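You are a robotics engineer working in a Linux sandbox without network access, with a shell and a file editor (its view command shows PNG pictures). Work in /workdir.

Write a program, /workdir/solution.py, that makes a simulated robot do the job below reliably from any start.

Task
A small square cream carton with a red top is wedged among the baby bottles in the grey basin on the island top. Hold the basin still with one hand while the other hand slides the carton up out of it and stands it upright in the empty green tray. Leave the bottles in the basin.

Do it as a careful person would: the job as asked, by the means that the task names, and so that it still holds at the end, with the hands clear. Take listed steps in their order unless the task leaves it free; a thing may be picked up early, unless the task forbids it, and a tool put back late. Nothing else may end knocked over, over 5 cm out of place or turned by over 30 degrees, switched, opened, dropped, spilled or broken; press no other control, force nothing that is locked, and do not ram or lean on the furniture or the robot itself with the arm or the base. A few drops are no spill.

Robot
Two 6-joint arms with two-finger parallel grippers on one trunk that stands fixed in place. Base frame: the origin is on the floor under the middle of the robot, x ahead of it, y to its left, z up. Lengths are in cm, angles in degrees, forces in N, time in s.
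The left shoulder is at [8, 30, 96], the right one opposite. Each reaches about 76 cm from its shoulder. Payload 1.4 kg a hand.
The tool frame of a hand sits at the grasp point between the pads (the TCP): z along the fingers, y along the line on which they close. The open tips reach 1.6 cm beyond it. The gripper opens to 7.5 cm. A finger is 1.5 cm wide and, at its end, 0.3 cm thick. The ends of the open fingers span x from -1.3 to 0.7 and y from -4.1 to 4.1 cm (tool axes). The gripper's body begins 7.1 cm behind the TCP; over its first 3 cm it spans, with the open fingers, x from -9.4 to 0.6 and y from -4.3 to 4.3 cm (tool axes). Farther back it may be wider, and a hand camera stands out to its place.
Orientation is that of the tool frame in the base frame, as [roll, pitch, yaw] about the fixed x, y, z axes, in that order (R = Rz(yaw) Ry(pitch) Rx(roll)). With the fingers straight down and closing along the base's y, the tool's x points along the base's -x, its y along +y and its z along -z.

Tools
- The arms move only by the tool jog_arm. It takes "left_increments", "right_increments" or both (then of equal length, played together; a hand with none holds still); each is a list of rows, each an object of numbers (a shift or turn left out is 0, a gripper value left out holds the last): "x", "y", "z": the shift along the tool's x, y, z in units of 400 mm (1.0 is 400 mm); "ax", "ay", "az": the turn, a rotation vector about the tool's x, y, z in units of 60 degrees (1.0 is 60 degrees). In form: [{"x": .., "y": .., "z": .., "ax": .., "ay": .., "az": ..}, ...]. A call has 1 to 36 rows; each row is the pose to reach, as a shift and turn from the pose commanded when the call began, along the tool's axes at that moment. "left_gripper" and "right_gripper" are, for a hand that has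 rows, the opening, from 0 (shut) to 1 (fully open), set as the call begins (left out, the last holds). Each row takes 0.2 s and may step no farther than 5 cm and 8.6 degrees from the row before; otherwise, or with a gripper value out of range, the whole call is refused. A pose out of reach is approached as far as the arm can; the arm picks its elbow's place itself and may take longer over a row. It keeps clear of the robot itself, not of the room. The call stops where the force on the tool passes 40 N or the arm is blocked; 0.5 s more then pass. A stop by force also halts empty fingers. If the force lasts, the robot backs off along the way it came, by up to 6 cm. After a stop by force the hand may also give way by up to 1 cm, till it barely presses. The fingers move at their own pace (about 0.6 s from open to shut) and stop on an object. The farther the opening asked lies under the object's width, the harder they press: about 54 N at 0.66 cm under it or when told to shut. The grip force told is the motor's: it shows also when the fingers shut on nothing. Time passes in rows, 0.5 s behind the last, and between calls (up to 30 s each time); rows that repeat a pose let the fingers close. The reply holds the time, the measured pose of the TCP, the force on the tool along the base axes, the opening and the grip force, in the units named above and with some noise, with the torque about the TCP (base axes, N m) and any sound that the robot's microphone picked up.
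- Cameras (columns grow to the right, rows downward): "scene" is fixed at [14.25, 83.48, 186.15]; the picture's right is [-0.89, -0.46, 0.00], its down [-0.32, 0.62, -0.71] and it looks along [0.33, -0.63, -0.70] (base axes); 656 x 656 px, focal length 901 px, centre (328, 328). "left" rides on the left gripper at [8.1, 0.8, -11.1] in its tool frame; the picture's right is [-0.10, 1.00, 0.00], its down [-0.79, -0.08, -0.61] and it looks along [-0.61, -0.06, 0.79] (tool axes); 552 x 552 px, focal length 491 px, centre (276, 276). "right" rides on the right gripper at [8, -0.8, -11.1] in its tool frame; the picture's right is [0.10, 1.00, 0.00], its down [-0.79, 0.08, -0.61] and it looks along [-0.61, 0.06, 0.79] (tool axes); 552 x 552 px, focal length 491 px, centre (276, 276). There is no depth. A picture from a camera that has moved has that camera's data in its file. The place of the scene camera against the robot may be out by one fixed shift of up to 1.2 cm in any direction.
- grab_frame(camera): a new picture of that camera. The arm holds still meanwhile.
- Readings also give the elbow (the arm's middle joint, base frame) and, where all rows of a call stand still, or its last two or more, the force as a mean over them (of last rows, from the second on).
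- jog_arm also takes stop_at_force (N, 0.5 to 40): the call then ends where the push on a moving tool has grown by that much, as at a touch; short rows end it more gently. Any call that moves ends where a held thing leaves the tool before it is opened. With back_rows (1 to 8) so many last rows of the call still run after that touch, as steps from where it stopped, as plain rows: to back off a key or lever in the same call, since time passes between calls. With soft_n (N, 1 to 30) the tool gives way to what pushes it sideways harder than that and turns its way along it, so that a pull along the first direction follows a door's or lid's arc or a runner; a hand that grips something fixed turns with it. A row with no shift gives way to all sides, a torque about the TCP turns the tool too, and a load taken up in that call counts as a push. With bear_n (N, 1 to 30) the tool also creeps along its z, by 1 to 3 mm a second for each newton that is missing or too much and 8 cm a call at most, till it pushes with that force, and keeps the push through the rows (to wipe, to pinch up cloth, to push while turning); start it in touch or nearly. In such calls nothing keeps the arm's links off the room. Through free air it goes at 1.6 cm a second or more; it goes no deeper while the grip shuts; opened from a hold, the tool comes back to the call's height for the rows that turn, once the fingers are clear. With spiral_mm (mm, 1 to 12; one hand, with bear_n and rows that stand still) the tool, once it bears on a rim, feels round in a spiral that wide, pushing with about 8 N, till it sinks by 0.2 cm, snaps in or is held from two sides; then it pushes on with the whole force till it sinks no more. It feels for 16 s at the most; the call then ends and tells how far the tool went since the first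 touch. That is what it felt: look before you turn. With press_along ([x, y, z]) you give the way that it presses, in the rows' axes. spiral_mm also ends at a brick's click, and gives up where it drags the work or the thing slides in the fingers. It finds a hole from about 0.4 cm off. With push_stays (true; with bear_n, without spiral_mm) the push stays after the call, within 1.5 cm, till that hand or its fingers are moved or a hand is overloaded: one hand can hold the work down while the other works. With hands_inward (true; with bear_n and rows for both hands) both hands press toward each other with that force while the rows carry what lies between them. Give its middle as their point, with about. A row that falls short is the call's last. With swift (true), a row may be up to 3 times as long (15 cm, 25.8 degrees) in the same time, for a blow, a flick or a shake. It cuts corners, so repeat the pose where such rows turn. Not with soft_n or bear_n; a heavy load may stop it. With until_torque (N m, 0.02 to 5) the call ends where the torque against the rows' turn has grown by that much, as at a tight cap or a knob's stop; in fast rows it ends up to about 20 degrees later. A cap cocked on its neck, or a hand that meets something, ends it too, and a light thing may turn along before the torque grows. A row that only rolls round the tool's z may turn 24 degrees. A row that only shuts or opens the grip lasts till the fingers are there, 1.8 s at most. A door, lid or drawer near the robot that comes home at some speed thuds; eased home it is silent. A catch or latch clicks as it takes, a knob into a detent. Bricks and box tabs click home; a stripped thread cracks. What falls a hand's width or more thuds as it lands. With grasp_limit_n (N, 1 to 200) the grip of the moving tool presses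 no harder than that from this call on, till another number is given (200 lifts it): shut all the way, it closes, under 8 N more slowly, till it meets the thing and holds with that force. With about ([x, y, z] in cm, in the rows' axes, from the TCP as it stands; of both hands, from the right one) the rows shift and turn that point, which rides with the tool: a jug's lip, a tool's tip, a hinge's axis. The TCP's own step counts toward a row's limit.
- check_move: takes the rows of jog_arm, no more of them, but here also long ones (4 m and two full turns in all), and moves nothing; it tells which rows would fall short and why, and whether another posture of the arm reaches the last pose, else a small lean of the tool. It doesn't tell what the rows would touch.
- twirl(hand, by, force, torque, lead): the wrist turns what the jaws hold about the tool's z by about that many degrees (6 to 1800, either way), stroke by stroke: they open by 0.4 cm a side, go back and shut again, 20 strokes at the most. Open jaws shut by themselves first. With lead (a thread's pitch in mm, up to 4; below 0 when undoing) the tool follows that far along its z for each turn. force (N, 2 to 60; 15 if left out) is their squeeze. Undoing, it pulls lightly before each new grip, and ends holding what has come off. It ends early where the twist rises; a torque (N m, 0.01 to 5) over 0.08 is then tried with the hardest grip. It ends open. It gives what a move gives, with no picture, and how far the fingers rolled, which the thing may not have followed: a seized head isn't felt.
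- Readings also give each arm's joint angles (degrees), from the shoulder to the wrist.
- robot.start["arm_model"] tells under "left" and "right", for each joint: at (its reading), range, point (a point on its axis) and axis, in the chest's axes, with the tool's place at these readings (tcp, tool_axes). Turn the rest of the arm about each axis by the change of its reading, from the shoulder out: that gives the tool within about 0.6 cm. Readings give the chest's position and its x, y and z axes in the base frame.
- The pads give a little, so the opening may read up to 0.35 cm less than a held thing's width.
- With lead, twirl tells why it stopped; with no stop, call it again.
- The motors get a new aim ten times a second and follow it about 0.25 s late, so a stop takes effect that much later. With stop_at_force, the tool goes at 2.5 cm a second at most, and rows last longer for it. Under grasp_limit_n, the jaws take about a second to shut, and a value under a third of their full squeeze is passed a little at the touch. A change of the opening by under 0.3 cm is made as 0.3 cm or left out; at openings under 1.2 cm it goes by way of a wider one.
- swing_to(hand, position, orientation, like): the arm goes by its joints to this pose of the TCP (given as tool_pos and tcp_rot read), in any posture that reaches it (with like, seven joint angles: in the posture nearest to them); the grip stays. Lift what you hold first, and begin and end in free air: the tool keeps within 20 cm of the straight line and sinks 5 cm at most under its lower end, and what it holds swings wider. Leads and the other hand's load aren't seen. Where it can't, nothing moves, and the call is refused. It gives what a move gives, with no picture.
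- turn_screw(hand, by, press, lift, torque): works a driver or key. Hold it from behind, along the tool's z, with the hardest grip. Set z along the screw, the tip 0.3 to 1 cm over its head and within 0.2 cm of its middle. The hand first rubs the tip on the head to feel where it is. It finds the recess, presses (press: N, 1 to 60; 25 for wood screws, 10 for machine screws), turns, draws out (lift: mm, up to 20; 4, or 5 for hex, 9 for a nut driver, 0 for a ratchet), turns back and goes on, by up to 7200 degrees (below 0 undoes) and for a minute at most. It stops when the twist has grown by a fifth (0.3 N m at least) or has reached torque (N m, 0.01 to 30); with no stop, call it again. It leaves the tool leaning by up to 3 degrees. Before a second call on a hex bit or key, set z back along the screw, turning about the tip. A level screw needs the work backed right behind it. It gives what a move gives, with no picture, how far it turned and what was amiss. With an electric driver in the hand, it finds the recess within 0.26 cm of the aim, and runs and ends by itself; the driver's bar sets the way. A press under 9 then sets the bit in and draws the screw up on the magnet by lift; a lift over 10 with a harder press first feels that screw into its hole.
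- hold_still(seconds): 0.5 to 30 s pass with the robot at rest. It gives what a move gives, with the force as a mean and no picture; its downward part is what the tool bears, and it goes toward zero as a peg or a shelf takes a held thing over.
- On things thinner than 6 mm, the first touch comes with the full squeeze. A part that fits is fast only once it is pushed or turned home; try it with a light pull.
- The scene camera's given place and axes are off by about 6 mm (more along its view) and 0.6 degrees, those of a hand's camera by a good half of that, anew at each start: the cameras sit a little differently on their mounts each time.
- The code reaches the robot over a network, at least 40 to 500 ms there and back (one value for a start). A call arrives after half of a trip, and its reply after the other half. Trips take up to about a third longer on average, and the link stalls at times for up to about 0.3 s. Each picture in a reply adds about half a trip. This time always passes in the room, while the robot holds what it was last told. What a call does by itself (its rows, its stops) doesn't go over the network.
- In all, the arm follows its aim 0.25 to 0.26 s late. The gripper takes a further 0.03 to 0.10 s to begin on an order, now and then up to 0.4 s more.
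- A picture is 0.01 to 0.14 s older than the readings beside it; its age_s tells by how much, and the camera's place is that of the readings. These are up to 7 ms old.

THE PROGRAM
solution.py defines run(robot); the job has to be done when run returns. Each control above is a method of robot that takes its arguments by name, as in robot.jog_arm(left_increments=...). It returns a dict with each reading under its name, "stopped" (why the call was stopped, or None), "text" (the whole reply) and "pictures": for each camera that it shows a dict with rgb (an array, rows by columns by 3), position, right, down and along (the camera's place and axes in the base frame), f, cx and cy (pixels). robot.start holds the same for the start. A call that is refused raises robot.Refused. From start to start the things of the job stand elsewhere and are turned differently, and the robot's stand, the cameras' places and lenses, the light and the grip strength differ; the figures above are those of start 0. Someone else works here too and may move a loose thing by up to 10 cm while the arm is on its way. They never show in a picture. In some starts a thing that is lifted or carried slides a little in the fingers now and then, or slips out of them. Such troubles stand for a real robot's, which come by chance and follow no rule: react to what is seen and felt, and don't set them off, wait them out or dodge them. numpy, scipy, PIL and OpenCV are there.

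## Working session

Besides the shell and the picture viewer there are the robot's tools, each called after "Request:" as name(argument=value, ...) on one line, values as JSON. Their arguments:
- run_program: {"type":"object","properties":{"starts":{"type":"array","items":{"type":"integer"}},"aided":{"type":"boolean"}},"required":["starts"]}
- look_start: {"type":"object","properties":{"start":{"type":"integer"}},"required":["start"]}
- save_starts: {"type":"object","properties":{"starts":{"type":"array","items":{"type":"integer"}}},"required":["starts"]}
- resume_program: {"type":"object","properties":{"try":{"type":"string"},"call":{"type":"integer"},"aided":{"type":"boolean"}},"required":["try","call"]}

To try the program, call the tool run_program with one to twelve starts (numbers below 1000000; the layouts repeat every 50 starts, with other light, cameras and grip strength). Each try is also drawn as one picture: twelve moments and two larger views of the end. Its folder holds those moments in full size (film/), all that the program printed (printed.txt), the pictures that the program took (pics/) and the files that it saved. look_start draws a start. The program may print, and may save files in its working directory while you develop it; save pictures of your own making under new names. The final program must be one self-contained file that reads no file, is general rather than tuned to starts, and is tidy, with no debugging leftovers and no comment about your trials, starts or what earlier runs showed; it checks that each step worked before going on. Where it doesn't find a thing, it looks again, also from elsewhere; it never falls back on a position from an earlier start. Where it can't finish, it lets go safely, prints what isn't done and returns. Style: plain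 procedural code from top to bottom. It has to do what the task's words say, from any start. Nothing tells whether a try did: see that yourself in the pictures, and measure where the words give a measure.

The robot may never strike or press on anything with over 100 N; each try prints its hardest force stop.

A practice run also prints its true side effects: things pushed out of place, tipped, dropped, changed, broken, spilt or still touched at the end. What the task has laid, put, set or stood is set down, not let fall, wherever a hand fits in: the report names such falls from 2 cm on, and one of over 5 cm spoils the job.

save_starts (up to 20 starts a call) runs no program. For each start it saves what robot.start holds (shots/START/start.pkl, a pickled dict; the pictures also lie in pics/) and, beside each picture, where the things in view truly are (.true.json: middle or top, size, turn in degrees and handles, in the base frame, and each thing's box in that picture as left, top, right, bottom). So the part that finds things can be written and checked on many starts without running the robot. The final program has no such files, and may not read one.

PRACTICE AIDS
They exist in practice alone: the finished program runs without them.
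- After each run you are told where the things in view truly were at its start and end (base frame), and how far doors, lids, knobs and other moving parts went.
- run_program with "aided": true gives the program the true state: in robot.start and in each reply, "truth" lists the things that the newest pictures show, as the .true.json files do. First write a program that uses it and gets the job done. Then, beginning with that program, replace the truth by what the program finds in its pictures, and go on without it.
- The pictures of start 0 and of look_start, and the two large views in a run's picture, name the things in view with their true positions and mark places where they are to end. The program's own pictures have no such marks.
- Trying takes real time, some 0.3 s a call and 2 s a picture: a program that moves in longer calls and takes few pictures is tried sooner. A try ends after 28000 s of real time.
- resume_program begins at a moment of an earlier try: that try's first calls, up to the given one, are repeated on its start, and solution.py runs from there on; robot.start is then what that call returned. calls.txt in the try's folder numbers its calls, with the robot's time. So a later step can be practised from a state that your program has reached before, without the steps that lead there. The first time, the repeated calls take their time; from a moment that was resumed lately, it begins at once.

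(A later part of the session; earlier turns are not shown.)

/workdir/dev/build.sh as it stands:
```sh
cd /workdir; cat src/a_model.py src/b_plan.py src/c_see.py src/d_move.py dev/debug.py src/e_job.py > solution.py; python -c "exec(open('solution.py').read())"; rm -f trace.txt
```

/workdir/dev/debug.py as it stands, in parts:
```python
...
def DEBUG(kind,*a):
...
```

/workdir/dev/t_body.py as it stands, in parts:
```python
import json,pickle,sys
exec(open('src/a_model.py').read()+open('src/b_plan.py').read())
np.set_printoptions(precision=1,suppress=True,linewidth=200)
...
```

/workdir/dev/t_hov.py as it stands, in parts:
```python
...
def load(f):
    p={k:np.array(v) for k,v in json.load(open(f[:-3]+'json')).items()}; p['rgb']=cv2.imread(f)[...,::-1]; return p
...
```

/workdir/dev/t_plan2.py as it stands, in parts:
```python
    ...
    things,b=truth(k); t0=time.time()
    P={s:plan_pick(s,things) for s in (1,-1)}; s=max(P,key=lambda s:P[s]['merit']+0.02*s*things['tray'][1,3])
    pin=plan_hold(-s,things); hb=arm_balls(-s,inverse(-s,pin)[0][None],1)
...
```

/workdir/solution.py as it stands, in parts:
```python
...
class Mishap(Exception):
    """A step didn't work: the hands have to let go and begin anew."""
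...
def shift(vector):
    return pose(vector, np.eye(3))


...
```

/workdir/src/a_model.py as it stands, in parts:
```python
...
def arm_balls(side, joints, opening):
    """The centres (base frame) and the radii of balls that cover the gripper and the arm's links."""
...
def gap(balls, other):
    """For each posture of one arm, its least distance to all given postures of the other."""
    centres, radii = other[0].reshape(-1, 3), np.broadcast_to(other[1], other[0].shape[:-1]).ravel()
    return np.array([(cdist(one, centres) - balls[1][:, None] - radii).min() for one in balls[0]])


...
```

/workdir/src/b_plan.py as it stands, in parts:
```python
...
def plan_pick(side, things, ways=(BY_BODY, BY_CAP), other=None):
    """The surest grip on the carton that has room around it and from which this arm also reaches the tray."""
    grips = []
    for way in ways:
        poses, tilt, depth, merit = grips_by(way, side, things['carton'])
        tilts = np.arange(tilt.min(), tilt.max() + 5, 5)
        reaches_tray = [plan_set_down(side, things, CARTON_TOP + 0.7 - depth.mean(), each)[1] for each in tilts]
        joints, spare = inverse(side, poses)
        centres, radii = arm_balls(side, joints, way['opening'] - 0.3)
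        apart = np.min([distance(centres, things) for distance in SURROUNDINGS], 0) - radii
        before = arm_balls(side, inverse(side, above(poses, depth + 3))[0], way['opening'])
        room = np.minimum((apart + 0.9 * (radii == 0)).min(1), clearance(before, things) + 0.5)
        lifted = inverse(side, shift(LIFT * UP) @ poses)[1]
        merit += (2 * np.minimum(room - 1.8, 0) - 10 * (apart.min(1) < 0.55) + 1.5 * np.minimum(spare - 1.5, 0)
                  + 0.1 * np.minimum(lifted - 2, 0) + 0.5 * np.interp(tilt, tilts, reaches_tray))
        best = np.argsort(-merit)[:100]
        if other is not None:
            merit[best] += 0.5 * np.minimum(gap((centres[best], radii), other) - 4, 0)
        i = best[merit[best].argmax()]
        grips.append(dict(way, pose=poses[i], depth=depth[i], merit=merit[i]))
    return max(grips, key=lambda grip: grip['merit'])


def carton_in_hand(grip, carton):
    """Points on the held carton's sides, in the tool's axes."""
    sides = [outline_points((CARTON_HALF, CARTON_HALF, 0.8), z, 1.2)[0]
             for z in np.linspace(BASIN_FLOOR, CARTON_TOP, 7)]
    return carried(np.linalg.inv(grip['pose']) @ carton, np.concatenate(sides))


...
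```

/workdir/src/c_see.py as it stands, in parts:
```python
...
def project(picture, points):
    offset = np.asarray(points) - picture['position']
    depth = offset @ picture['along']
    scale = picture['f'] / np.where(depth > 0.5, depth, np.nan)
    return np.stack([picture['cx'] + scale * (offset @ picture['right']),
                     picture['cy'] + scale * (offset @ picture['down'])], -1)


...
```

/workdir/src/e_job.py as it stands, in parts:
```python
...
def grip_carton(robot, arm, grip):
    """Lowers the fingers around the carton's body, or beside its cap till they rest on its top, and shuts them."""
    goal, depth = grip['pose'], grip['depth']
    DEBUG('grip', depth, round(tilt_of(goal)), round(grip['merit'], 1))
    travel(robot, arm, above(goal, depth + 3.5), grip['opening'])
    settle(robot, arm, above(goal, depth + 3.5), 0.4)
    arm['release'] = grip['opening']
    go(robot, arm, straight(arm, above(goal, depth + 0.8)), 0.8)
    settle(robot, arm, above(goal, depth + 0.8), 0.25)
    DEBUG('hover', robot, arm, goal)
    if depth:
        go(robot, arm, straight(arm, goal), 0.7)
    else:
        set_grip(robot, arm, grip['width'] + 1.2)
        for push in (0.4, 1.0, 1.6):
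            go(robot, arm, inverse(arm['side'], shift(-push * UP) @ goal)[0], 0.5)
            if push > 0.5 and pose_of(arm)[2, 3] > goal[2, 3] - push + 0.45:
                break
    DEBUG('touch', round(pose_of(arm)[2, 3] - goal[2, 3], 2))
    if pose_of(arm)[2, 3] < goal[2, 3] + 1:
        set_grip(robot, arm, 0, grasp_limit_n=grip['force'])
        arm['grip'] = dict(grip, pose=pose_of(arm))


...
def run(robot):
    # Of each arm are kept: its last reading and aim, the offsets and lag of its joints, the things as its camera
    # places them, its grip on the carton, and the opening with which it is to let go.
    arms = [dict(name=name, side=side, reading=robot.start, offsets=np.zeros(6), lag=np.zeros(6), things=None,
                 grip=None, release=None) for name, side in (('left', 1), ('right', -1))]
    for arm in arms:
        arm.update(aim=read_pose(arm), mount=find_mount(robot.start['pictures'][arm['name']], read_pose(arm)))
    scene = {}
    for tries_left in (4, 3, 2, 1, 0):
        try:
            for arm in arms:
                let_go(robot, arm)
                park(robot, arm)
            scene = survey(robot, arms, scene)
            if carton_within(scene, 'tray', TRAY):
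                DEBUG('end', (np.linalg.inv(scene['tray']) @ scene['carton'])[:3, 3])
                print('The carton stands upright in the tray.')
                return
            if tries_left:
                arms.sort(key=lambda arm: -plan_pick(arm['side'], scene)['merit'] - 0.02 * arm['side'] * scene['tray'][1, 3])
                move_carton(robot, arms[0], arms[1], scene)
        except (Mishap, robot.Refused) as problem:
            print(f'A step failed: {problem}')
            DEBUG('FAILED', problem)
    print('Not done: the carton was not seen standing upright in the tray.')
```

View /workdir/view/f.png

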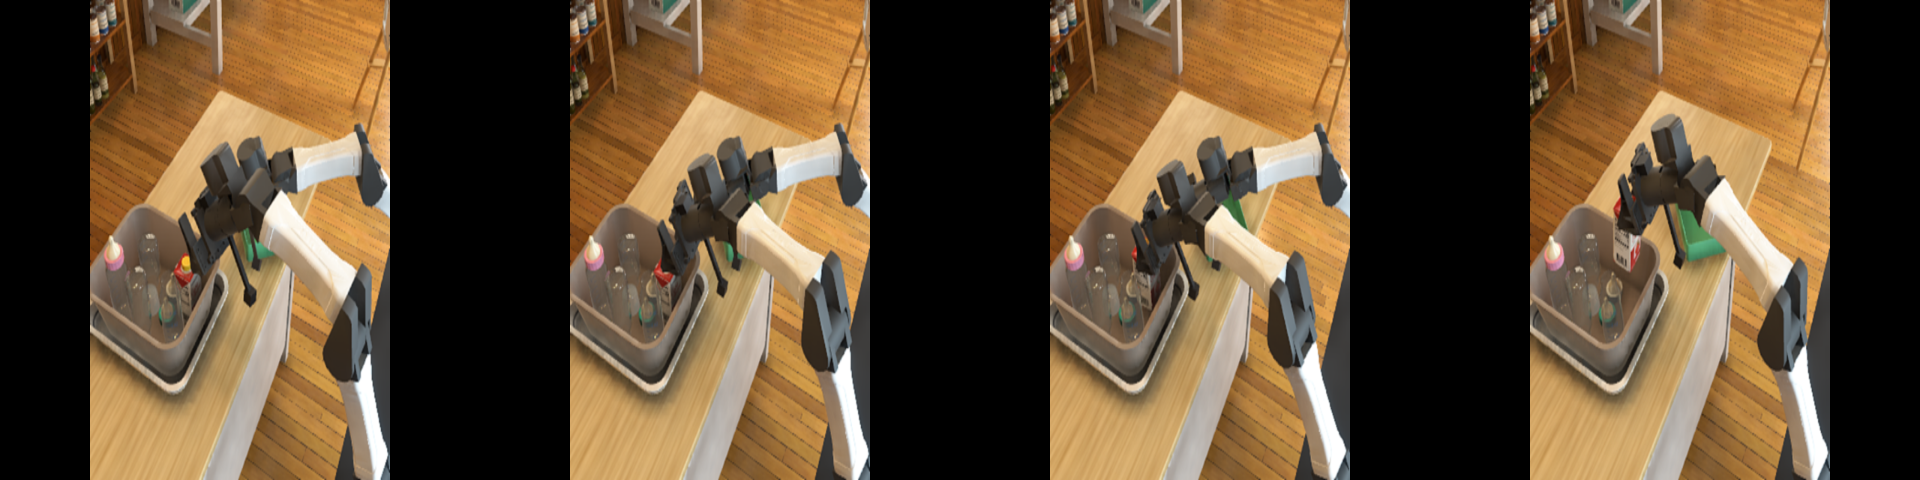

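```bash
cd /workdir; export OMP_NUM_THREADS=1; cat > dev/t_gap.py <<'E'
import sys,glob,pickle
import numpy as np
src=''.join(open(f'src/{n}.py').read() for n in ('a_model','b_plan'))
exec(src)
for d in sorted(sum([glob.glob(f'runs/{p}_start*') for p in sys.argv[1:]],[])):
    J=pickle.load(open(d+'/jogs.pkl','rb')); last={}; g=[]
    for n,path,before,after,lag,off,w,f in J:
        s=1 if n=='left' else -1
        if -s in last: g.append(gap(arm_balls(-s,last[-s][0][None],last[-s][1]),arm_balls(s,np.vstack([path,after]),w))[0])
        last[s]=(after,w)
    print(d[5:],round(min(g),1),'at',int(np.argmin(g)),end='; ')
E
python dev/t_gap.py 015 016; echo; (python dev/t_plan2.py $(seq 0 19) > /tmp/p1.txt & python dev/t_plan2.py $(seq 20 39) > /tmp/p2.txt; wait); cat /tmp/p1.txt /tmp/p2.txt | sort -k2,2n -k1,1n
```

```text
015_start0 0.2 at 19; 015_start13 8.2 at 19; 015_start14 3.7 at 13; 015_start24 8.4 at 34; 015_start25 7.0 at 8; 015_start6 6.7 at 33; 015_start7 5.7 at 16; 015_start8 6.9 at 13; 016_start19 5.9 at 11; 016_start24 9.8 at 14; 016_start29 7.4 at 13; 016_start34 13.5 at 19; 016_start6 7.2 at 18; 016_start7 6.5 at 19; 016_start9 7.7 at 11; 
2 -135 s -1 m-2.2/1.5 d2.5 t60 h45 sp8.9 fing0.7 rest5.2 gap7.7/10.4 lift2.2 dt1 low3.7/4.9 sp7.8 [ 0.5 -0. ] 4s
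6 -135 s -1 m-6.4/0.5 d2.0 t65 h45 sp1.6 fing0.6 rest4.8 gap7.7/10.1 lift2.2 dt12 low2.7/6.1 sp3.1 [ 2.9 -0. ] 4s
8 -135 s -1 m-1.3/1.1 d2.5 t60 h45 sp3.9 fing0.7 rest5.2 gap7.7/11.4 lift2.2 dt9 low3.7/4.9 sp6.2 [-0.5 -0. ] 4s
9 -135 s -1 m-1.3/1.2 d2.5 t60 h45 sp6.1 fing0.7 rest5.2 gap7.7/10.0 lift2.2 dt5 low3.7/4.9 sp7.2 [0.5 0. ] 4s
10 -135 s -1 m-0.8/1.7 d2.5 t60 h49 sp13.6 fing0.8 rest4.8 gap7.8/11.4 lift2.2 dt1 low3.2/6.4 sp8.7 [0. 0.] 4s
11 -135 s -1 m-1.7/1.7 d2.5 t60 h49 sp13.4 fing0.8 rest4.8 gap7.8/11.2 lift2.2 dt1 low3.0/4.0 sp6.5 [-0. -0.] 4s
15 -135 s -1 m-8.8/1.6 d2.5 t60 h49 sp12.2 fing0.8 rest4.8 gap7.8/11.2 lift2.2 dt1 low3.0/4.6 sp9.3 [-0.  0.] 4s
17 -135 s -1 m-2.7/1.7 d2.5 t60 h49 sp15.7 fing0.8 rest4.8 gap7.8/11.2 lift2.2 dt1 low3.1/4.1 sp12.3 [-0.  0.] 4s
18 -135 s -1 m-7.5/1.6 d2.5 t60 h49 sp12.2 fing0.8 rest4.8 gap7.8/11.2 lift2.2 dt1 low3.0/4.5 sp6.4 [0. 0.] 4s
20 -135 s -1 m-0.9/1.4 d2.5 t60 h45 sp7.7 fing0.7 rest5.2 gap7.7/10.6 lift2.2 dt3 low2.8/3.9 sp7.2 [-0.4  0.3] 5s
22 -135 s -1 m-0.8/1.7 d2.5 t60 h49 sp13.6 fing0.8 rest4.8 gap7.8/11.4 lift2.2 dt1 low3.7/7.3 sp14.0 [-0. -0.] 4s
24 -135 s -1 m-6.4/1.6 d2.5 t60 h49 sp12.0 fing0.8 rest4.8 gap7.8/11.2 lift2.2 dt1 low2.6/5.2 sp3.9 [ 0. -0.] 4s
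25 -135 s -1 m-3.5/1.5 d2.5 t60 h45 sp9.5 fing0.7 rest5.2 gap7.7/10.2 lift2.2 dt1 low2.4/5.9 sp2.8 [ 2.7 -0.5] 4s
26 -135 s -1 m-2.0/1.7 d2.5 t60 h49 sp13.0 fing0.8 rest4.8 gap7.8/11.2 lift2.2 dt1 low3.0/3.2 sp8.2 [-0.  0.] 5s
27 -135 s -1 m-0.7/1.7 d2.5 t60 h49 sp12.0 fing0.8 rest4.8 gap7.8/11.2 lift2.2 dt1 low3.6/4.9 sp8.5 [ 0. -0.] 4s
29 -135 s -1 m-0.0/1.1 d2.5 t60 h45 sp3.9 fing0.7 rest5.2 gap7.8/10.4 lift2.2 dt9 low2.9/4.0 sp9.9 [ 0.5 -0.3] 4s
32 -135 s -1 m-0.7/1.7 d2.5 t60 h49 sp13.6 fing0.8 rest4.8 gap7.8/11.4 lift2.2 dt1 low3.3/4.0 sp9.6 [-0. -0.] 4s
36 -135 s -1 m-0.8/1.7 d2.5 t60 h49 sp13.5 fing0.8 rest4.8 gap7.8/11.2 lift2.2 dt1 low3.0/5.4 sp13.0 [-0. -0.] 4s
37 -135 s -1 m-1.1/1.7 d2.5 t60 h45 sp11.2 fing0.7 rest5.2 gap7.7/10.7 lift2.2 dt1 low2.7/6.5 sp3.5 [0.1 0.5] 4s
39 -135 s -1 m-1.5/1.7 d2.5 t60 h49 sp13.4 fing0.8 rest4.8 gap7.8/11.2 lift2.2 dt1 low3.3/4.5 sp8.6 [ 0. -0.] 4s
5 -45 s 1 m-2.4/-7.2 d0 t72 h-27 sp7.2 fing0.9 rest1.0 gap6.4/10.3 lift2.2 dt2 low2.5/3.1 sp2.1 [2.9 0.1] 4s
1 0 s 1 m-0.2/-10.4 d0 t78 h-57 sp8.6 fing1.5 rest1.8 gap7.5/11.0 lift2.2 dt0 low3.0/3.9 sp6.2 [-0.  -0.1] 4s
3 0 s 1 m-0.5/-3.2 d0 t78 h-57 sp5.4 fing1.5 rest1.8 gap8.7/9.2 lift2.2 dt4 low3.0/3.0 sp15.0 [-0.9 -0. ] 4s
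12 0 s 1 m-2.2/-9.5 d0 t78 h-55 sp0.9 fing1.5 rest1.6 gap7.2/7.8 lift2.2 dt6 low3.7/3.1 sp8.6 [-0.1  0.1] 4s
16 0 s 1 m-1.8/-8.4 d0 t78 h-54 sp1.2 fing1.5 rest1.5 gap7.1/7.8 lift2.2 dt6 low3.1/2.5 sp10.4 [0.1 0. ] 5s
19 0 s 1 m-1.0/-8.3 d0 t75 h-57 sp2.1 fing1.8 rest2.0 gap7.8/8.3 lift2.2 dt6 low3.4/2.6 sp13.3 [1. 0.] 4s
23 0 s 1 m-2.2/-14.9 d0 t78 h-55 sp1.0 fing1.5 rest1.6 gap7.3/7.9 lift2.2 dt6 low2.4/4.8 sp2.7 [0.  0.1] 4s
28 0 s 1 m-0.8/-9.9 d0 t78 h-58 sp1.8 fing1.5 rest1.8 gap8.2/8.2 lift2.2 dt6 low3.2/2.5 sp9.9 [-0.1 -0. ] 4s
31 0 s 1 m-0.8/-11.3 d0 t78 h-58 sp2.0 fing1.5 rest1.8 gap6.2/9.1 lift2.2 dt6 low3.6/3.1 sp7.2 [ 2.9 -0.1] 4s
35 0 s 1 m-0.9/-7.3 d0 t75 h-57 sp2.4 fing1.8 rest1.9 gap5.0/8.7 lift2.2 dt6 low3.0/2.9 sp13.5 [-0.1  0. ] 4s
38 0 s 1 m-1.4/-3.7 d0 t78 h-56 sp1.2 fing1.5 rest1.7 gap7.4/7.8 lift2.2 dt6 low3.1/2.6 sp15.3 [0.1 0. ] 5s
0 180 s 1 m1.3/-17.5 d2.5 t60 h-0 sp7.2 fing0.7 rest5.2 gap1.0/-5.2 lift2.2 dt5 low2.5/5.7 sp2.9 [-1.5  0.1] 4s
4 180 s -1 m1.6/1.0 d2.5 t60 h4 sp5.2 fing0.8 rest4.8 gap7.9/12.7 lift2.2 dt6 low3.3/4.5 sp10.7 [-0.  0.] 4s
7 180 s -1 m1.6/1.1 d2.5 t57 h90 sp1.6 fing1.0 rest3.7 gap13.4/15.3 lift2.2 dt18 low3.2/5.0 sp11.3 [0.5 0.2] 4s
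13 180 s 1 m1.6/1.0 d2.5 t60 h4 sp13.2 fing0.8 rest4.8 gap4.7/-1.8 lift2.2 dt0 low3.0/3.9 sp9.1 [-0.  0.] 4s
14 180 s 1 m0.3/-2.0 d0 t78 h-5 sp11.1 fing1.4 rest4.1 gap2.1/-5.1 lift2.2 dt0 low2.5/5.1 sp3.3 [-2.9  0. ] 5s
21 180 s -1 m1.6/1.0 d2.5 t60 h4 sp4.9 fing0.8 rest4.8 gap7.9/11.8 lift2.2 dt8 low3.0/4.3 sp13.0 [0. 0.] 4s
30 180 s -1 m1.6/0.9 d2.5 t60 h4 sp4.4 fing0.8 rest4.8 gap7.9/12.7 lift2.2 dt8 low3.0/4.0 sp10.4 [ 0. -0.] 4s
33 180 s 1 m0.6/-1.3 d0 t78 h-11 sp11.2 fing1.0 rest3.9 gap2.2/-5.2 lift2.2 dt2 low3.5/5.2 sp5.1 [0.  0.1] 4s
34 180 s -1 m1.2/1.1 d2.5 t57 h90 sp1.6 fing1.0 rest3.7 gap13.4/15.3 lift2.2 dt18 low3.4/5.2 sp13.1 [ 0.5 -0.1] 4s
```

```bash
cd /workdir; export OMP_NUM_THREADS=1; cat > dev/ed.py <<'E'
def sub(f,*pairs):
    s=open(f).read()
    for a,b in pairs:
        assert s.count(a)==1,(f,a,s.count(a))
        s=s.replace(a,b)
    open(f,'w').write(s)
E
python - <<'E'
import sys; sys.path.insert(0,'dev')
from ed import sub
sub('src/b_plan.py',
("0.1 * np.minimum(lifted - 2, 0)","0.2 * np.minimum(lifted - 2, 0)"),
("merit[best] += 0.5 * np.minimum(gap((centres[best], radii), other) - 4, 0)","merit[best] += np.interp(gap((centres[best], radii), other), [-10, 2, 4], [-25, -1, 0])"),
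('''def carton_in_hand(''','''def picking_merit(side, things):
    """How well an arm does for the carton. One on the tray's side has no need to cross the other."""
    return plan_pick(side, things)['merit'] + 0.6 * side * np.sign((things['tray'] - things['carton'])[1, 3])


def carton_in_hand('''))
sub('src/e_job.py',("-plan_pick(arm['side'], scene)['merit'] - 0.02 * arm['side'] * scene['tray'][1, 3])","-picking_merit(arm['side'], scene))"),
("    DEBUG('hover', robot, arm, goal)\n",""))
sub('dev/t_plan2.py',("P[s]['merit']+0.02*s*things['tray'][1,3]","picking_merit(s,things)"))
E
cat dev/t_body.py | head -5; (python dev/t_plan2.py 6 8 29 2 5 1 3 12 16 19 23 > /tmp/p1.txt & python dev/t_plan2.py 0 4 7 13 14 21 30 33 34 38 35 > /tmp/p2.txt; wait); cat /tmp/p1.txt /tmp/p2.txt | sort -k2,2n -k1,1n
```

```text
import json,pickle,sys
exec(open('src/a_model.py').read()+open('src/b_plan.py').read())
np.set_printoptions(precision=1,suppress=True,linewidth=200)
def truth(k):
    t=json.load(open(f'shots/{k}/pics/000_scene.true.json'))['things']
2 -135 s -1 m-2.3/1.3 d2.5 t63 h45 sp9.5 fing0.5 rest4.7 gap7.7/10.3 lift2.2 dt1 low3.7/4.4 sp8.9 [ 0.1 -0. ] 6s
6 -135 s -1 m-6.5/-0.3 d2.0 t65 h45 sp1.6 fing0.6 rest4.8 gap7.7/10.1 lift2.2 dt12 low2.7/6.1 sp3.1 [ 2.9 -0. ] 6s
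8 -135 s -1 m-1.3/0.5 d2.5 t63 h45 sp4.5 fing0.5 rest4.7 gap7.7/10.6 lift2.2 dt7 low3.8/4.4 sp7.2 [-0.1 -0. ] 6s
29 -135 s -1 m-0.3/0.5 d2.5 t63 h45 sp4.5 fing0.5 rest4.7 gap7.7/10.2 lift2.2 dt7 low3.1/3.3 sp10.9 [ 0.1 -0. ] 6s
5 -45 s 1 m-2.7/-7.5 d0 t72 h-27 sp7.2 fing0.9 rest1.0 gap6.4/10.3 lift2.2 dt2 low2.5/3.1 sp2.1 [2.9 0.1] 6s
1 0 s 1 m-0.3/-10.4 d0 t78 h-57 sp8.6 fing1.5 rest1.8 gap7.5/11.0 lift2.2 dt0 low3.0/3.9 sp6.2 [-0.  -0.1] 6s
3 0 s 1 m-0.9/-3.2 d0 t78 h-57 sp5.4 fing1.5 rest1.8 gap8.7/9.2 lift2.2 dt4 low3.0/3.0 sp15.0 [-0.9 -0. ] 6s
12 0 s 1 m-3.0/-9.8 d0 t78 h-55 sp0.9 fing1.5 rest1.6 gap7.2/7.8 lift2.2 dt6 low3.7/3.1 sp8.6 [-0.1  0.1] 6s
16 0 s 1 m-2.6/-8.8 d0 t78 h-54 sp1.2 fing1.5 rest1.5 gap7.1/7.8 lift2.2 dt6 low3.1/2.5 sp10.4 [0.1 0. ] 6s
19 0 s 1 m-1.6/-8.9 d0 t75 h-57 sp2.1 fing1.8 rest2.0 gap7.8/8.3 lift2.2 dt6 low3.4/2.6 sp13.3 [1. 0.] 6s
23 0 s 1 m-3.0/-15.2 d0 t78 h-55 sp1.0 fing1.5 rest1.6 gap7.3/7.9 lift2.2 dt6 low2.4/4.8 sp2.7 [0.  0.1] 5s
35 0 s 1 m-1.6/-8.0 d0 t75 h-57 sp2.4 fing1.8 rest1.9 gap5.0/8.7 lift2.2 dt6 low3.0/2.9 sp13.5 [-0.1  0. ] 5s
38 0 s 1 m-2.2/-4.1 d0 t78 h-56 sp1.2 fing1.5 rest1.7 gap7.4/7.8 lift2.2 dt6 low3.1/2.6 sp15.3 [0.1 0. ] 7s
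0 180 s 1 m1.0/-18.4 d0 t78 h-12 sp12.5 fing0.9 rest3.9 gap1.9/-5.7 lift2.2 dt2 low3.3/3.2 sp7.3 [-0.9  0. ] 6s
4 180 s -1 m1.6/0.5 d2.5 t68 h4 sp7.5 fing0.5 rest3.6 gap8.0/11.6 lift2.2 dt1 low3.1/2.8 sp8.6 [ 0.8 -0.2] 6s
7 180 s -1 m1.6/0.7 d2.5 t68 h4 sp8.6 fing0.5 rest3.6 gap8.0/10.6 lift2.2 dt1 low3.2/2.7 sp8.5 [0.7 0.3] 6s
13 180 s -1 m1.6/0.4 d2.5 t68 h4 sp6.9 fing0.5 rest3.6 gap7.8/11.5 lift2.2 dt3 low2.6/2.6 sp9.8 [1.6 0.5] 6s
14 180 s 1 m0.3/-2.6 d0 t78 h-5 sp11.1 fing1.4 rest4.1 gap2.1/-5.1 lift2.2 dt0 low2.5/5.1 sp3.3 [-2.9  0. ] 5s
21 180 s -1 m1.6/0.5 d2.5 t68 h4 sp7.2 fing0.5 rest3.6 gap8.0/11.2 lift2.2 dt3 low2.4/2.6 sp10.8 [-0.6 -0.6] 6s
30 180 s -1 m1.6/0.4 d2.5 t68 h4 sp6.7 fing0.5 rest3.6 gap7.8/11.5 lift2.2 dt3 low2.5/2.6 sp8.1 [-1.6  0.5] 6s
33 180 s 1 m0.5/-1.9 d0 t78 h-11 sp11.2 fing1.0 rest3.9 gap2.6/-4.1 lift2.2 dt2 low3.5/5.2 sp5.1 [0.  0.1] 6s
34 180 s -1 m1.2/0.8 d2.5 t68 h4 sp8.7 fing0.5 rest3.6 gap8.0/10.6 lift2.2 dt1 low3.2/3.0 sp10.2 [ 0.8 -0.2] 7s
```

```bash
cd /workdir; export OMP_NUM_THREADS=1; python - <<'E'
import sys; sys.path.insert(0,'dev')
from ed import sub
sub('src/b_plan.py',("0.2 * np.minimum(lifted - 2, 0)","0.15 * np.minimum(lifted - 2, 0)"),("(apart.min(1) < 0.55)","(apart.min(1) < 0.62)"))
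E
(python dev/t_plan2.py 6 8 29 2 5  > /tmp/p1.txt & python dev/t_plan2.py 4 7 13 34 0 > /tmp/p2.txt; wait); cat /tmp/p1.txt /tmp/p2.txt | sort -k2,2n -k1,1n
```

```text
2 -135 s -1 m-2.3/1.4 d2.5 t60 h45 sp8.9 fing0.7 rest5.2 gap7.7/10.4 lift2.2 dt1 low3.7/4.9 sp7.8 [ 0.5 -0. ] 6s
6 -135 s -1 m-6.5/0.1 d2.0 t65 h45 sp1.6 fing0.6 rest4.8 gap7.7/10.1 lift2.2 dt12 low2.7/6.1 sp3.1 [ 2.9 -0. ] 6s
8 -135 s -1 m-1.3/0.8 d2.5 t60 h45 sp3.9 fing0.7 rest5.2 gap7.7/11.4 lift2.2 dt9 low3.7/4.9 sp6.2 [-0.5 -0. ] 6s
29 -135 s -1 m-0.3/0.8 d2.5 t60 h45 sp3.9 fing0.7 rest5.2 gap7.8/10.4 lift2.2 dt9 low2.9/4.0 sp9.9 [ 0.5 -0.3] 6s
5 -45 s 1 m-2.6/-7.3 d0 t72 h-27 sp7.2 fing0.9 rest1.0 gap6.4/10.3 lift2.2 dt2 low2.5/3.1 sp2.1 [2.9 0.1] 6s
0 180 s 1 m1.1/-17.9 d0 t78 h-12 sp12.5 fing0.9 rest3.9 gap1.6/-7.3 lift2.2 dt2 low3.3/3.2 sp7.3 [-0.9  0. ] 6s
4 180 s -1 m1.6/0.8 d2.5 t60 h4 sp5.2 fing0.8 rest4.8 gap7.9/12.7 lift2.2 dt6 low3.3/4.5 sp10.7 [-0.  0.] 6s
7 180 s -1 m1.6/0.9 d2.5 t60 h4 sp6.3 fing0.8 rest4.8 gap7.9/12.8 lift2.2 dt4 low3.5/4.4 sp10.6 [-0. -0.] 6s
13 180 s -1 m1.6/0.7 d2.5 t60 h4 sp4.6 fing0.8 rest4.8 gap7.9/12.4 lift2.2 dt8 low3.1/3.9 sp12.3 [-0. -0.] 6s
34 180 s -1 m1.2/0.9 d2.5 t60 h4 sp6.4 fing0.8 rest4.8 gap7.9/12.8 lift2.2 dt4 low3.4/4.6 sp12.4 [-0.  0.] 6s
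```

```bash
cd /workdir; cat > dev/force.py <<'E'

_run=run
def run(robot):
    global picture_from,set_down,place_carton
    b=[t for t in robot.start['truth'] if t['name']=='bottle basin' and 'centre' in t][0]['centre']
    test=min(TESTS,key=lambda k:abs(k[0]-b[0])+abs(k[1]-b[1])); test=TESTS[test]; print('TEST',test)
    pf,sd,pc=picture_from,set_down,place_carton; n=[0]
    if test=='blank':
        def picture_from(robot,camera):
            p=pf(robot,camera)
            return dict(p,rgb=0*p['rgb']) if camera=='scene' else p
    if test=='back':
        def set_down(robot,arm,path):
            n[0]+=1
            if n[0]==1: raise Mishap('forced')
            return sd(robot,arm,path)
    if test in('moved','rim','outside'):
        def place_carton(robot,arm,other,scene):
            n[0]+=1; th=arm['things']
            if n[0]==1:
                if test=='moved':
                    th['tray']=shift([-4,-6,0])@th['tray']; scene['tray']=shift([-4,-6,0])@scene['tray']
                if test=='rim': th['tray']=th['tray']@shift([0,6,0])
                if test=='outside': th['tray']=shift([-2,-21,0])@th['tray']
            return pc(robot,arm,other,scene)
    _run(robot)
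E
cat > dev/mkforce.py <<'E'
import sys,json
T={}
for a in sys.argv[1:]:
    k,t=a.split(':'); b=[x for x in json.load(open(f'shots/{int(k)%50}/pics/000_scene.true.json'))['things'] if x['name']=='bottle basin' and 'centre' in x][0]['centre']
    y=[x for x in json.load(open(f'shots/{int(k)%50}/pics/000_scene.true.json'))['things'] if x['name']=='tablet tray' and 'centre' in x][0]
    T[tuple(b[:2])]=t; print(k,t,b,y['centre'],y['yaw'])
open('solution.py','a').write(f'\nTESTS={T}\n'+open('dev/force.py').read())
E
sh dev/build.sh; python dev/mkforce.py 52:blank 60:back 61:moved 65:rim 72:outside 53:back 51:blank
```

```text
52 blank [55.5, 11.7, 97.1] [63.9, -21.1, 93.0] 13.0
60 back [42.9, 17.2, 97.1] [60.7, -12.0, 93.0] -50.0
61 moved [47.4, 12.7, 97.1] [64.3, -15.4, 93.0] 154.0
65 rim [52.2, 7.9, 97.1] [62.9, -30.2, 93.0] -131.0
72 outside [44.8, 15.3, 97.1] [55.4, -16.3, 93.0] 106.0Traceback (most recent call last):
  File "/workdir/dev/mkforce.py", line 5, in <module>
    y=[x for x in json.load(open(f'shots/{int(k)%50}/pics/000_scene.true.json'))['things'] if x['name']=='tablet tray' and 'centre' in x][0]
      ~~~~~~~~~~~~~~~~~~~~~~~~~~~~~~~~~~~~~~~~~~~~~~~~~~~~~~~~~~~~~~~~~~~~~~~~~~~~~~~~~~~~~~~~~~~~~~~~~~~~~~~~~~~~~~~~~~~~~~~~~~~~~~~~~~~^^^
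IndexError: list index out of range
```

```bash
cd /workdir; sed -i "/y=\[x for/d; s/,y\['centre'\],y\['yaw'\]//" dev/mkforce.py; sh dev/build.sh; python dev/mkforce.py 52:blank 60:back 61:moved 65:rim 72:outside 53:back 51:blank; cat > /tmp/a.py <<'E'
import pickle,cv2,numpy as np
exec(''.join(open(f'src/{n}.py').read() for n in ('a_model','b_plan','c_see')))
p=pickle.load(open('shots/22/start.pkl','rb'))['pictures']['scene']; im=p['rgb'][...,::-1].copy()
cv2.circle(im,tuple(project(p,[53.4,-37.3,90.5]).astype(int)),8,(255,0,0),2); cv2.imwrite('view/f.png',im)
E
python /tmp/a.py
```

```text
52 blank [55.5, 11.7, 97.1]
60 back [42.9, 17.2, 97.1]
61 moved [47.4, 12.7, 97.1]
65 rim [52.2, 7.9, 97.1]
72 outside [44.8, 15.3, 97.1]
53 back [51.8, -12.0, 97.1]
51 blank [47.8, -12.0, 97.1]
```

View /workdir/view/f.png

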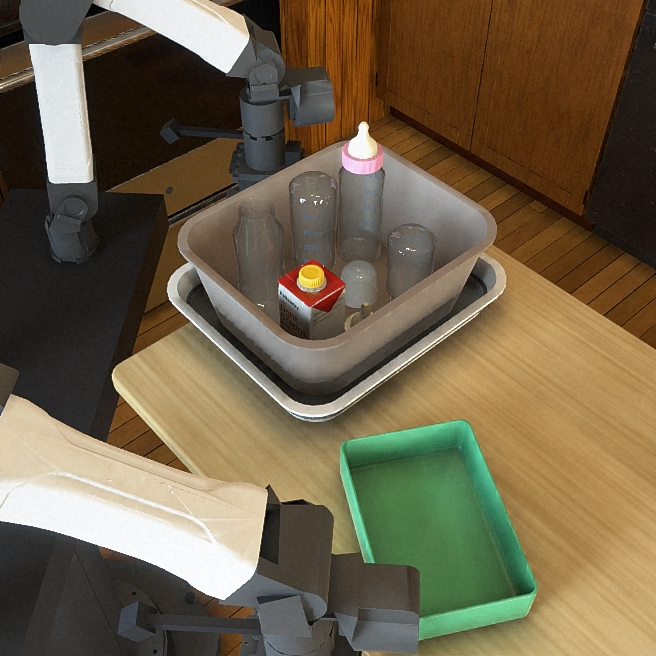

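```bash
cd /workdir; sed -i "s/shift(\[-2,-21,0\])/shift([15,6,0])/" dev/force.py; sh dev/build.sh; python dev/mkforce.py 52:blank 60:back 61:moved 65:rim 72:outside 53:back 51:blank >/dev/null
```

```text
(no output)
```

Request:
run_program(starts=[52,60,61,65,72,53,51], aided=true)

```text
start 52: the program ran to its end; ended at 266 s after 110 calls; force stops 0; side effects: cream tipped; tablet tray was pushed out of place; picture: runs/017_start52/film.png
truly, at the start (base frame, cm): bottle basin middle [55.5, 11.7, 97.1], turned -135.0 degrees; light cream carton middle [53.0, 2.8, 97.9], turned 135.0 degrees; tablet tray top [63.9, -21.1, 90.9], turned 13.0 degrees; tablet tray middle [63.9, -21.1, 93.0], turned 13.0 degrees; baby bottle middle [57.9, 21.4, 99.4], turned 135.0 degrees; baby bottle middle [52.3, 16.6, 98.8], turned -165.0 degrees; foil box middle [57.3, 23.3, 69.2], turned 135.0 degrees; bottle teat ring middle [57.9, 21.4, 108.8], turned 135.0 degrees; collapsible tub middle [55.5, 11.7, 93.0], turned -135.0 degrees; bottle cover middle [58.1, 13.6, 93.6], turned 135.0 degrees; baby bottle middle [46.7, 8.5, 100.0], turned -105.0 degrees; bottle teat ring middle [53.7, 9.5, 94.0], turned 135.0 degrees; lid middle [53.0, 2.8, 104.4], turned 135.0 degrees; baby bottle middle [64.1, 12.4, 96.8], turned -45.0 degrees; bottle teat ring middle [59.0, 6.4, 94.0], turned 135.0 degrees
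truly, at the end (base frame, cm): bottle basin middle [55.8, 11.4, 97.1], turned -135.0 degrees; light cream carton middle [54.3, -18.7, 93.7], turned 105.0 degrees; bottle teat ring middle [58.2, 21.2, 108.8], turned 135.0 degrees; baby bottle middle [52.5, 16.4, 98.8], turned -165.0 degrees
TEST blank
A step failed: not found: carton
A step failed: not found: carton
A step failed: not found: carton
A step failed: not found: carton
Not done: the carton was not seen standing upright in the tray.

start 60: the program ran to its end; ended at 225 s after 79 calls; force stops 0; side effects: none; picture: runs/017_start60/film.png
truly, at the start (base frame, cm): bottle basin middle [42.9, 17.2, 97.1], turned -135.0 degrees; light cream carton middle [40.4, 8.3, 97.9], turned 135.0 degrees; tablet tray top [60.7, -12.0, 90.9], turned -50.0 degrees; tablet tray middle [60.7, -12.0, 93.0], turned -50.0 degrees; baby bottle middle [39.7, 22.1, 98.8], turned -165.0 degrees; baby bottle middle [45.3, 26.9, 99.4], turned 135.0 degrees; bottle teat ring middle [45.3, 26.9, 108.8], turned 135.0 degrees; baby bottle middle [34.1, 14.0, 100.0], turned -105.0 degrees; bottle cover middle [45.5, 19.2, 93.6], turned 135.0 degrees; collapsible tub middle [42.9, 17.2, 93.0], turned -135.0 degrees; baby bottle middle [51.5, 17.9, 96.8], turned -45.0 degrees; lid middle [40.4, 8.3, 104.4], turned 135.0 degrees; bottle teat ring middle [46.5, 12.0, 94.0], turned 135.0 degrees
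truly, at the end (base frame, cm): bottle basin middle [42.8, 17.3, 97.1], turned -135.0 degrees; light cream carton middle [61.2, -11.7, 97.5], turned 108.0 degrees; bottle teat ring middle [45.2, 27.1, 108.8], turned 135.0 degrees; baby bottle middle [39.5, 22.2, 98.8], turned -165.0 degrees; baby bottle middle [45.2, 27.1, 99.4], turned 135.0 degrees; baby bottle middle [34.0, 14.1, 100.0], turned -105.0 degrees; bottle cover middle [45.3, 19.3, 93.6], turned 135.0 degrees; bottle teat ring middle [41.0, 15.1, 94.0], turned 135.0 degrees; collapsible tub middle [42.9, 17.2, 93.0], turned -135.0 degrees; baby bottle middle [51.4, 18.0, 96.8], turned -45.0 degrees
TEST back
A step failed: forced
The carton stands upright in the tray.

start 61: the program ran to its end; ended at 107 s after 41 calls; force stops 0; side effects: none; picture: runs/017_start61/film.png
truly, at the start (base frame, cm): bottle basin middle [47.4, 12.7, 97.1], turned -135.0 degrees; light cream carton middle [44.9, 3.9, 97.9], turned 135.0 degrees; tablet tray top [64.3, -15.4, 90.9], turned 154.0 degrees; baby bottle middle [49.8, 22.5, 99.4], turned 135.0 degrees; baby bottle middle [44.1, 17.7, 98.8], turned -165.0 degrees; bottle cover middle [49.9, 14.7, 93.6], turned 135.0 degrees; tablet tray middle [64.3, -15.4, 93.0], turned 154.0 degrees; bottle teat ring middle [49.8, 22.5, 108.8], turned 135.0 degrees; collapsible tub middle [47.4, 12.7, 93.0], turned -135.0 degrees; bottle teat ring middle [45.6, 10.5, 94.0], turned 135.0 degrees; baby bottle middle [38.5, 9.5, 100.0], turned -105.0 degrees; baby bottle middle [56.0, 13.4, 96.8], turned -45.0 degrees; bottle teat ring middle [50.9, 7.5, 94.0], turned 135.0 degrees; lid middle [44.9, 3.9, 104.4], turned 135.0 degrees
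truly, at the end (base frame, cm): bottle basin middle [47.3, 12.8, 97.1], turned -135.0 degrees; light cream carton middle [64.5, -15.4, 97.5], turned 104.0 degrees; bottle teat ring middle [49.7, 22.5, 108.8], turned 135.0 degrees; baby bottle middle [44.1, 17.7, 98.8], turned -165.0 degrees; baby bottle middle [49.7, 22.5, 99.4], turned 135.0 degrees; baby bottle middle [38.5, 9.6, 100.0], turned -105.0 degrees; bottle cover middle [49.9, 14.8, 93.6], turned 135.0 degrees; bottle teat ring middle [45.6, 10.6, 94.0], turned 135.0 degrees; collapsible tub middle [47.4, 12.7, 93.0], turned -135.0 degrees
TEST moved
The carton stands upright in the tray.

start 65: the program ran to its end; ended at 239 s after 97 calls; force stops 0; side effects: none; picture: runs/017_start65/film.png
truly, at the start (base frame, cm): bottle basin middle [52.2, 7.9, 97.1], turned -135.0 degrees; light cream carton middle [49.7, -0.9, 97.9], turned 135.0 degrees; tablet tray top [62.9, -30.2, 90.9], turned -131.0 degrees; tablet tray middle [62.9, -30.2, 93.0], turned -131.0 degrees; baby bottle middle [54.6, 17.7, 99.4], turned 135.0 degrees; baby bottle middle [48.9, 12.9, 98.8], turned -165.0 degrees; bottle teat ring middle [54.6, 17.7, 108.8], turned 135.0 degrees; lid middle [49.7, -0.9, 104.4], turned 135.0 degrees; bottle cover middle [54.7, 9.9, 93.6], turned 135.0 degrees; collapsible tub middle [52.2, 7.9, 93.0], turned -135.0 degrees; baby bottle middle [43.3, 4.7, 100.0], turned -105.0 degrees; bottle teat ring middle [55.7, 2.7, 94.0], turned 135.0 degrees; bottle teat ring middle [50.4, 5.7, 94.0], turned 135.0 degrees; baby bottle middle [60.8, 8.6, 96.8], turned -45.0 degrees
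truly, at the end (base frame, cm): bottle basin middle [52.1, 8.0, 97.1], turned -135.0 degrees; light cream carton middle [63.4, -30.1, 97.5], turned 89.0 degrees; tablet tray top [62.9, -30.2, 90.9], turned -131.0 degrees; bottle teat ring middle [54.4, 17.8, 108.8], turned 135.0 degrees; baby bottle middle [48.8, 13.0, 98.8], turned -165.0 degrees
TEST rim
A step failed: the carton can't be set down in the tray
The carton stands upright in the tray.

start 72: the program ran to its end; ended at 164 s after 73 calls; force stops 0; side effects: none; picture: runs/017_start72/film.png
truly, at the start (base frame, cm): bottle basin middle [44.8, 15.3, 97.1], turned -135.0 degrees; light cream carton middle [42.3, 6.5, 97.9], turned 135.0 degrees; tablet tray top [55.4, -16.3, 90.9], turned 106.0 degrees; tablet tray middle [55.4, -16.3, 93.0], turned 106.0 degrees; baby bottle middle [41.5, 20.3, 98.8], turned -165.0 degrees; baby bottle middle [47.2, 25.1, 99.4], turned 135.0 degrees; collapsible tub middle [44.8, 15.3, 93.0], turned -135.0 degrees; bottle cover middle [47.3, 17.3, 93.6], turned 135.0 degrees; baby bottle middle [35.9, 12.2, 100.0], turned -105.0 degrees; bottle teat ring middle [43.0, 13.2, 94.0], turned 135.0 degrees; bottle teat ring middle [47.2, 25.1, 108.8], turned 135.0 degrees; baby bottle middle [53.4, 16.1, 96.8], turned -45.0 degrees; bottle teat ring middle [48.3, 10.1, 94.0], turned 135.0 degrees; lid middle [42.3, 6.5, 104.4], turned 135.0 degrees; foil box middle [57.3, 16.3, 69.2], turned 135.0 degrees
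truly, at the end (base frame, cm): bottle basin middle [44.9, 15.2, 97.1], turned -134.0 degrees; light cream carton middle [55.5, -16.3, 97.5], turned 105.0 degrees; tablet tray top [55.4, -16.3, 90.9], turned 106.0 degrees; bottle teat ring middle [47.3, 25.0, 108.8], turned 135.0 degrees; baby bottle middle [41.6, 20.1, 98.8], turned -165.0 degrees; baby bottle middle [47.3, 25.0, 99.4], turned 135.0 degrees; baby bottle middle [36.1, 12.0, 100.0], turned -105.0 degrees; bottle cover middle [47.4, 17.2, 93.6], turned 135.0 degrees; bottle teat ring middle [43.1, 13.0, 94.0], turned 135.0 degrees; collapsible tub middle [44.8, 15.3, 93.0], turned -135.0 degrees
TEST outside
The carton stands upright in the tray.

start 53: the program ran to its end; ended at 222 s after 89 calls; force stops 0; side effects: none; picture: runs/017_start53/film.png
truly, at the start (base frame, cm): bottle basin middle [51.8, -12.0, 97.1], turned 0.0 degrees; light cream carton middle [59.8, -7.5, 97.9], turned -90.0 degrees; tablet tray top [62.0, 16.4, 90.9], turned 2.0 degrees; baby bottle middle [43.2, -17.2, 99.4], turned -90.0 degrees; baby bottle middle [50.6, -17.8, 98.8], turned -30.0 degrees; bottle teat ring middle [43.2, -17.2, 108.8], turned -90.0 degrees; bottle cover middle [48.6, -11.6, 93.6], turned -90.0 degrees; collapsible tub middle [51.8, -12.0, 93.0], turned 0.0 degrees; bottle teat ring middle [54.6, -11.7, 94.0], turned -90.0 degrees; baby bottle middle [60.3, -16.0, 100.0], turned 30.0 degrees; baby bottle middle [45.2, -6.4, 96.8], turned 90.0 degrees; foil box middle [48.0, -11.0, 69.2], turned -90.0 degrees; wax paper box middle [48.0, 35.0, 75.5], turned -90.0 degrees; bottle teat ring middle [53.0, -5.8, 94.0], turned -90.0 degrees; snack bags box middle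 [45.0, 60.0, 73.4], turned -90.0 degrees; lid middle [59.8, -7.5, 104.4], turned -90.0 degrees
truly, at the end (base frame, cm): bottle basin middle [52.1, -12.0, 97.1], turned 0.0 degrees; light cream carton middle [60.3, 16.9, 97.5], turned -44.0 degrees; bottle teat ring middle [43.4, -17.2, 108.8], turned -90.0 degrees; baby bottle middle [43.4, -17.2, 99.4], turned -90.0 degrees; baby bottle middle [50.8, -17.8, 98.8], turned -30.0 degrees
TEST back
A step failed: forced
The carton stands upright in the tray.

start 51: the program ran to its end; ended at 356 s after 139 calls; force stops 0; side effects: none; picture: runs/017_start51/film.png
truly, at the start (base frame, cm): bottle basin middle [47.8, -12.0, 97.1], turned 0.0 degrees; light cream carton middle [55.8, -7.5, 97.9], turned -90.0 degrees; tablet tray top [70.6, 14.7, 90.9], turned 103.0 degrees; baby bottle middle [39.2, -17.2, 99.4], turned -90.0 degrees; baby bottle middle [46.6, -17.8, 98.8], turned -30.0 degrees; bottle cover middle [44.6, -11.6, 93.6], turned -90.0 degrees; bottle teat ring middle [39.2, -17.2, 108.8], turned -90.0 degrees; collapsible tub middle [47.8, -12.0, 93.0], turned 0.0 degrees; bottle teat ring middle [50.6, -11.7, 94.0], turned -90.0 degrees; baby bottle middle [56.3, -16.0, 100.0], turned 30.0 degrees; tea candles box middle [48.0, 35.0, 79.7], turned -78.0 degrees; baby bottle middle [41.2, -6.4, 96.8], turned 90.0 degrees; foil box middle [48.0, -11.0, 69.2], turned -90.0 degrees; bottle teat ring middle [49.0, -5.8, 94.0], turned -90.0 degrees; wax paper box middle [48.0, 35.0, 75.5], turned -90.0 degrees; snack bags box middle [45.0, 60.0, 73.4], turned -90.0 degrees
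truly, at the end (base frame, cm): bottle basin middle [48.0, -12.0, 97.1], turned -1.0 degrees; light cream carton middle [56.5, -7.7, 97.9], turned -85.0 degrees; tablet tray top [70.6, 14.7, 90.9], turned 102.0 degrees; bottle teat ring middle [39.4, -17.1, 108.8], turned -91.0 degrees; baby bottle middle [39.4, -17.1, 99.4], turned -91.0 degrees; baby bottle middle [46.8, -17.8, 98.8], turned -31.0 degrees; bottle cover middle [44.8, -11.6, 93.6], turned -91.0 degrees
truly, parts that move: child lock turns from 0 (shut) to 90 (open) degrees: 0 at the start, 0 to 0 on the way, 0 at the end
TEST blank
A step failed: the carton can't be set down in the tray
A step failed: the basin's rim wasn't caught
A step failed: the basin's rim wasn't caught
A step failed: the basin's rim wasn't caught
Not done: the carton was not seen standing upright in the tray.
```

```bash
cd /workdir; python dev/sum.py 017
```

```text
017/51 w1.22 touch -0.09 w2.64 FAILED the carton can't be set down in the tray down 0.19 w0.0 FAILED the basin's rim wasn't caught w0.0 FAILED the basin's rim wasn't caught w0.0 FAILED the basin's rim wasn't caught | shares 0.42 0.53 beyond 0 basin - - - - - - - -
017/52 w0.96 touch -0.05 w5.32 down -1.69 FAILED not found: carton FAILED not found: carton FAILED not found: carton FAILED not found: carton | shares 0.67 0.66 beyond 0 basin - -
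017/53 w1.05 touch -0.21 w2.64 FAILED forced down 0.19 w1.17 touch -0.22 w2.64 down -0.18 end [-2.5 0.84 -0.08] | shares 0.53 0.72 beyond 0.05 basin 0.0 0.0 0.0 0.0
017/60 w0.99 touch 0.0 w5.35 FAILED forced down 0.01 w1.06 touch 0.07 w5.31 down -0.23 end [-0.39 -0.15 0.47] | shares 0.68 0.63 beyond 0.16 basin 0.0 0.0 0.0 0.0
017/61 w1.01 touch -0.04 w5.32 MOVED [3.98 6. ] down -0.03 end [-0.18 0.14 0.14] | shares 0.74 0.86 beyond 7.08 basin 0.0 0.0
017/65 w0.94 touch 0.48 w5.28 FAILED the carton can't be set down in the tray down 1.09 w0.98 touch 0.07 w5.28 down 0.35 end [ 0.13 -0.28 -0.22] | shares 0.76 0.66 beyond 0.03 basin 0.0 0.0 0.0 0.0
017/72 w0.99 touch 0.13 w5.28 down -0.47 touch -0.56 w5.3 down -0.3 end [ 0.79 -0.47 -0.09] | shares 0.86 0.74 beyond 0.05 basin 0.0 0.0 -
```

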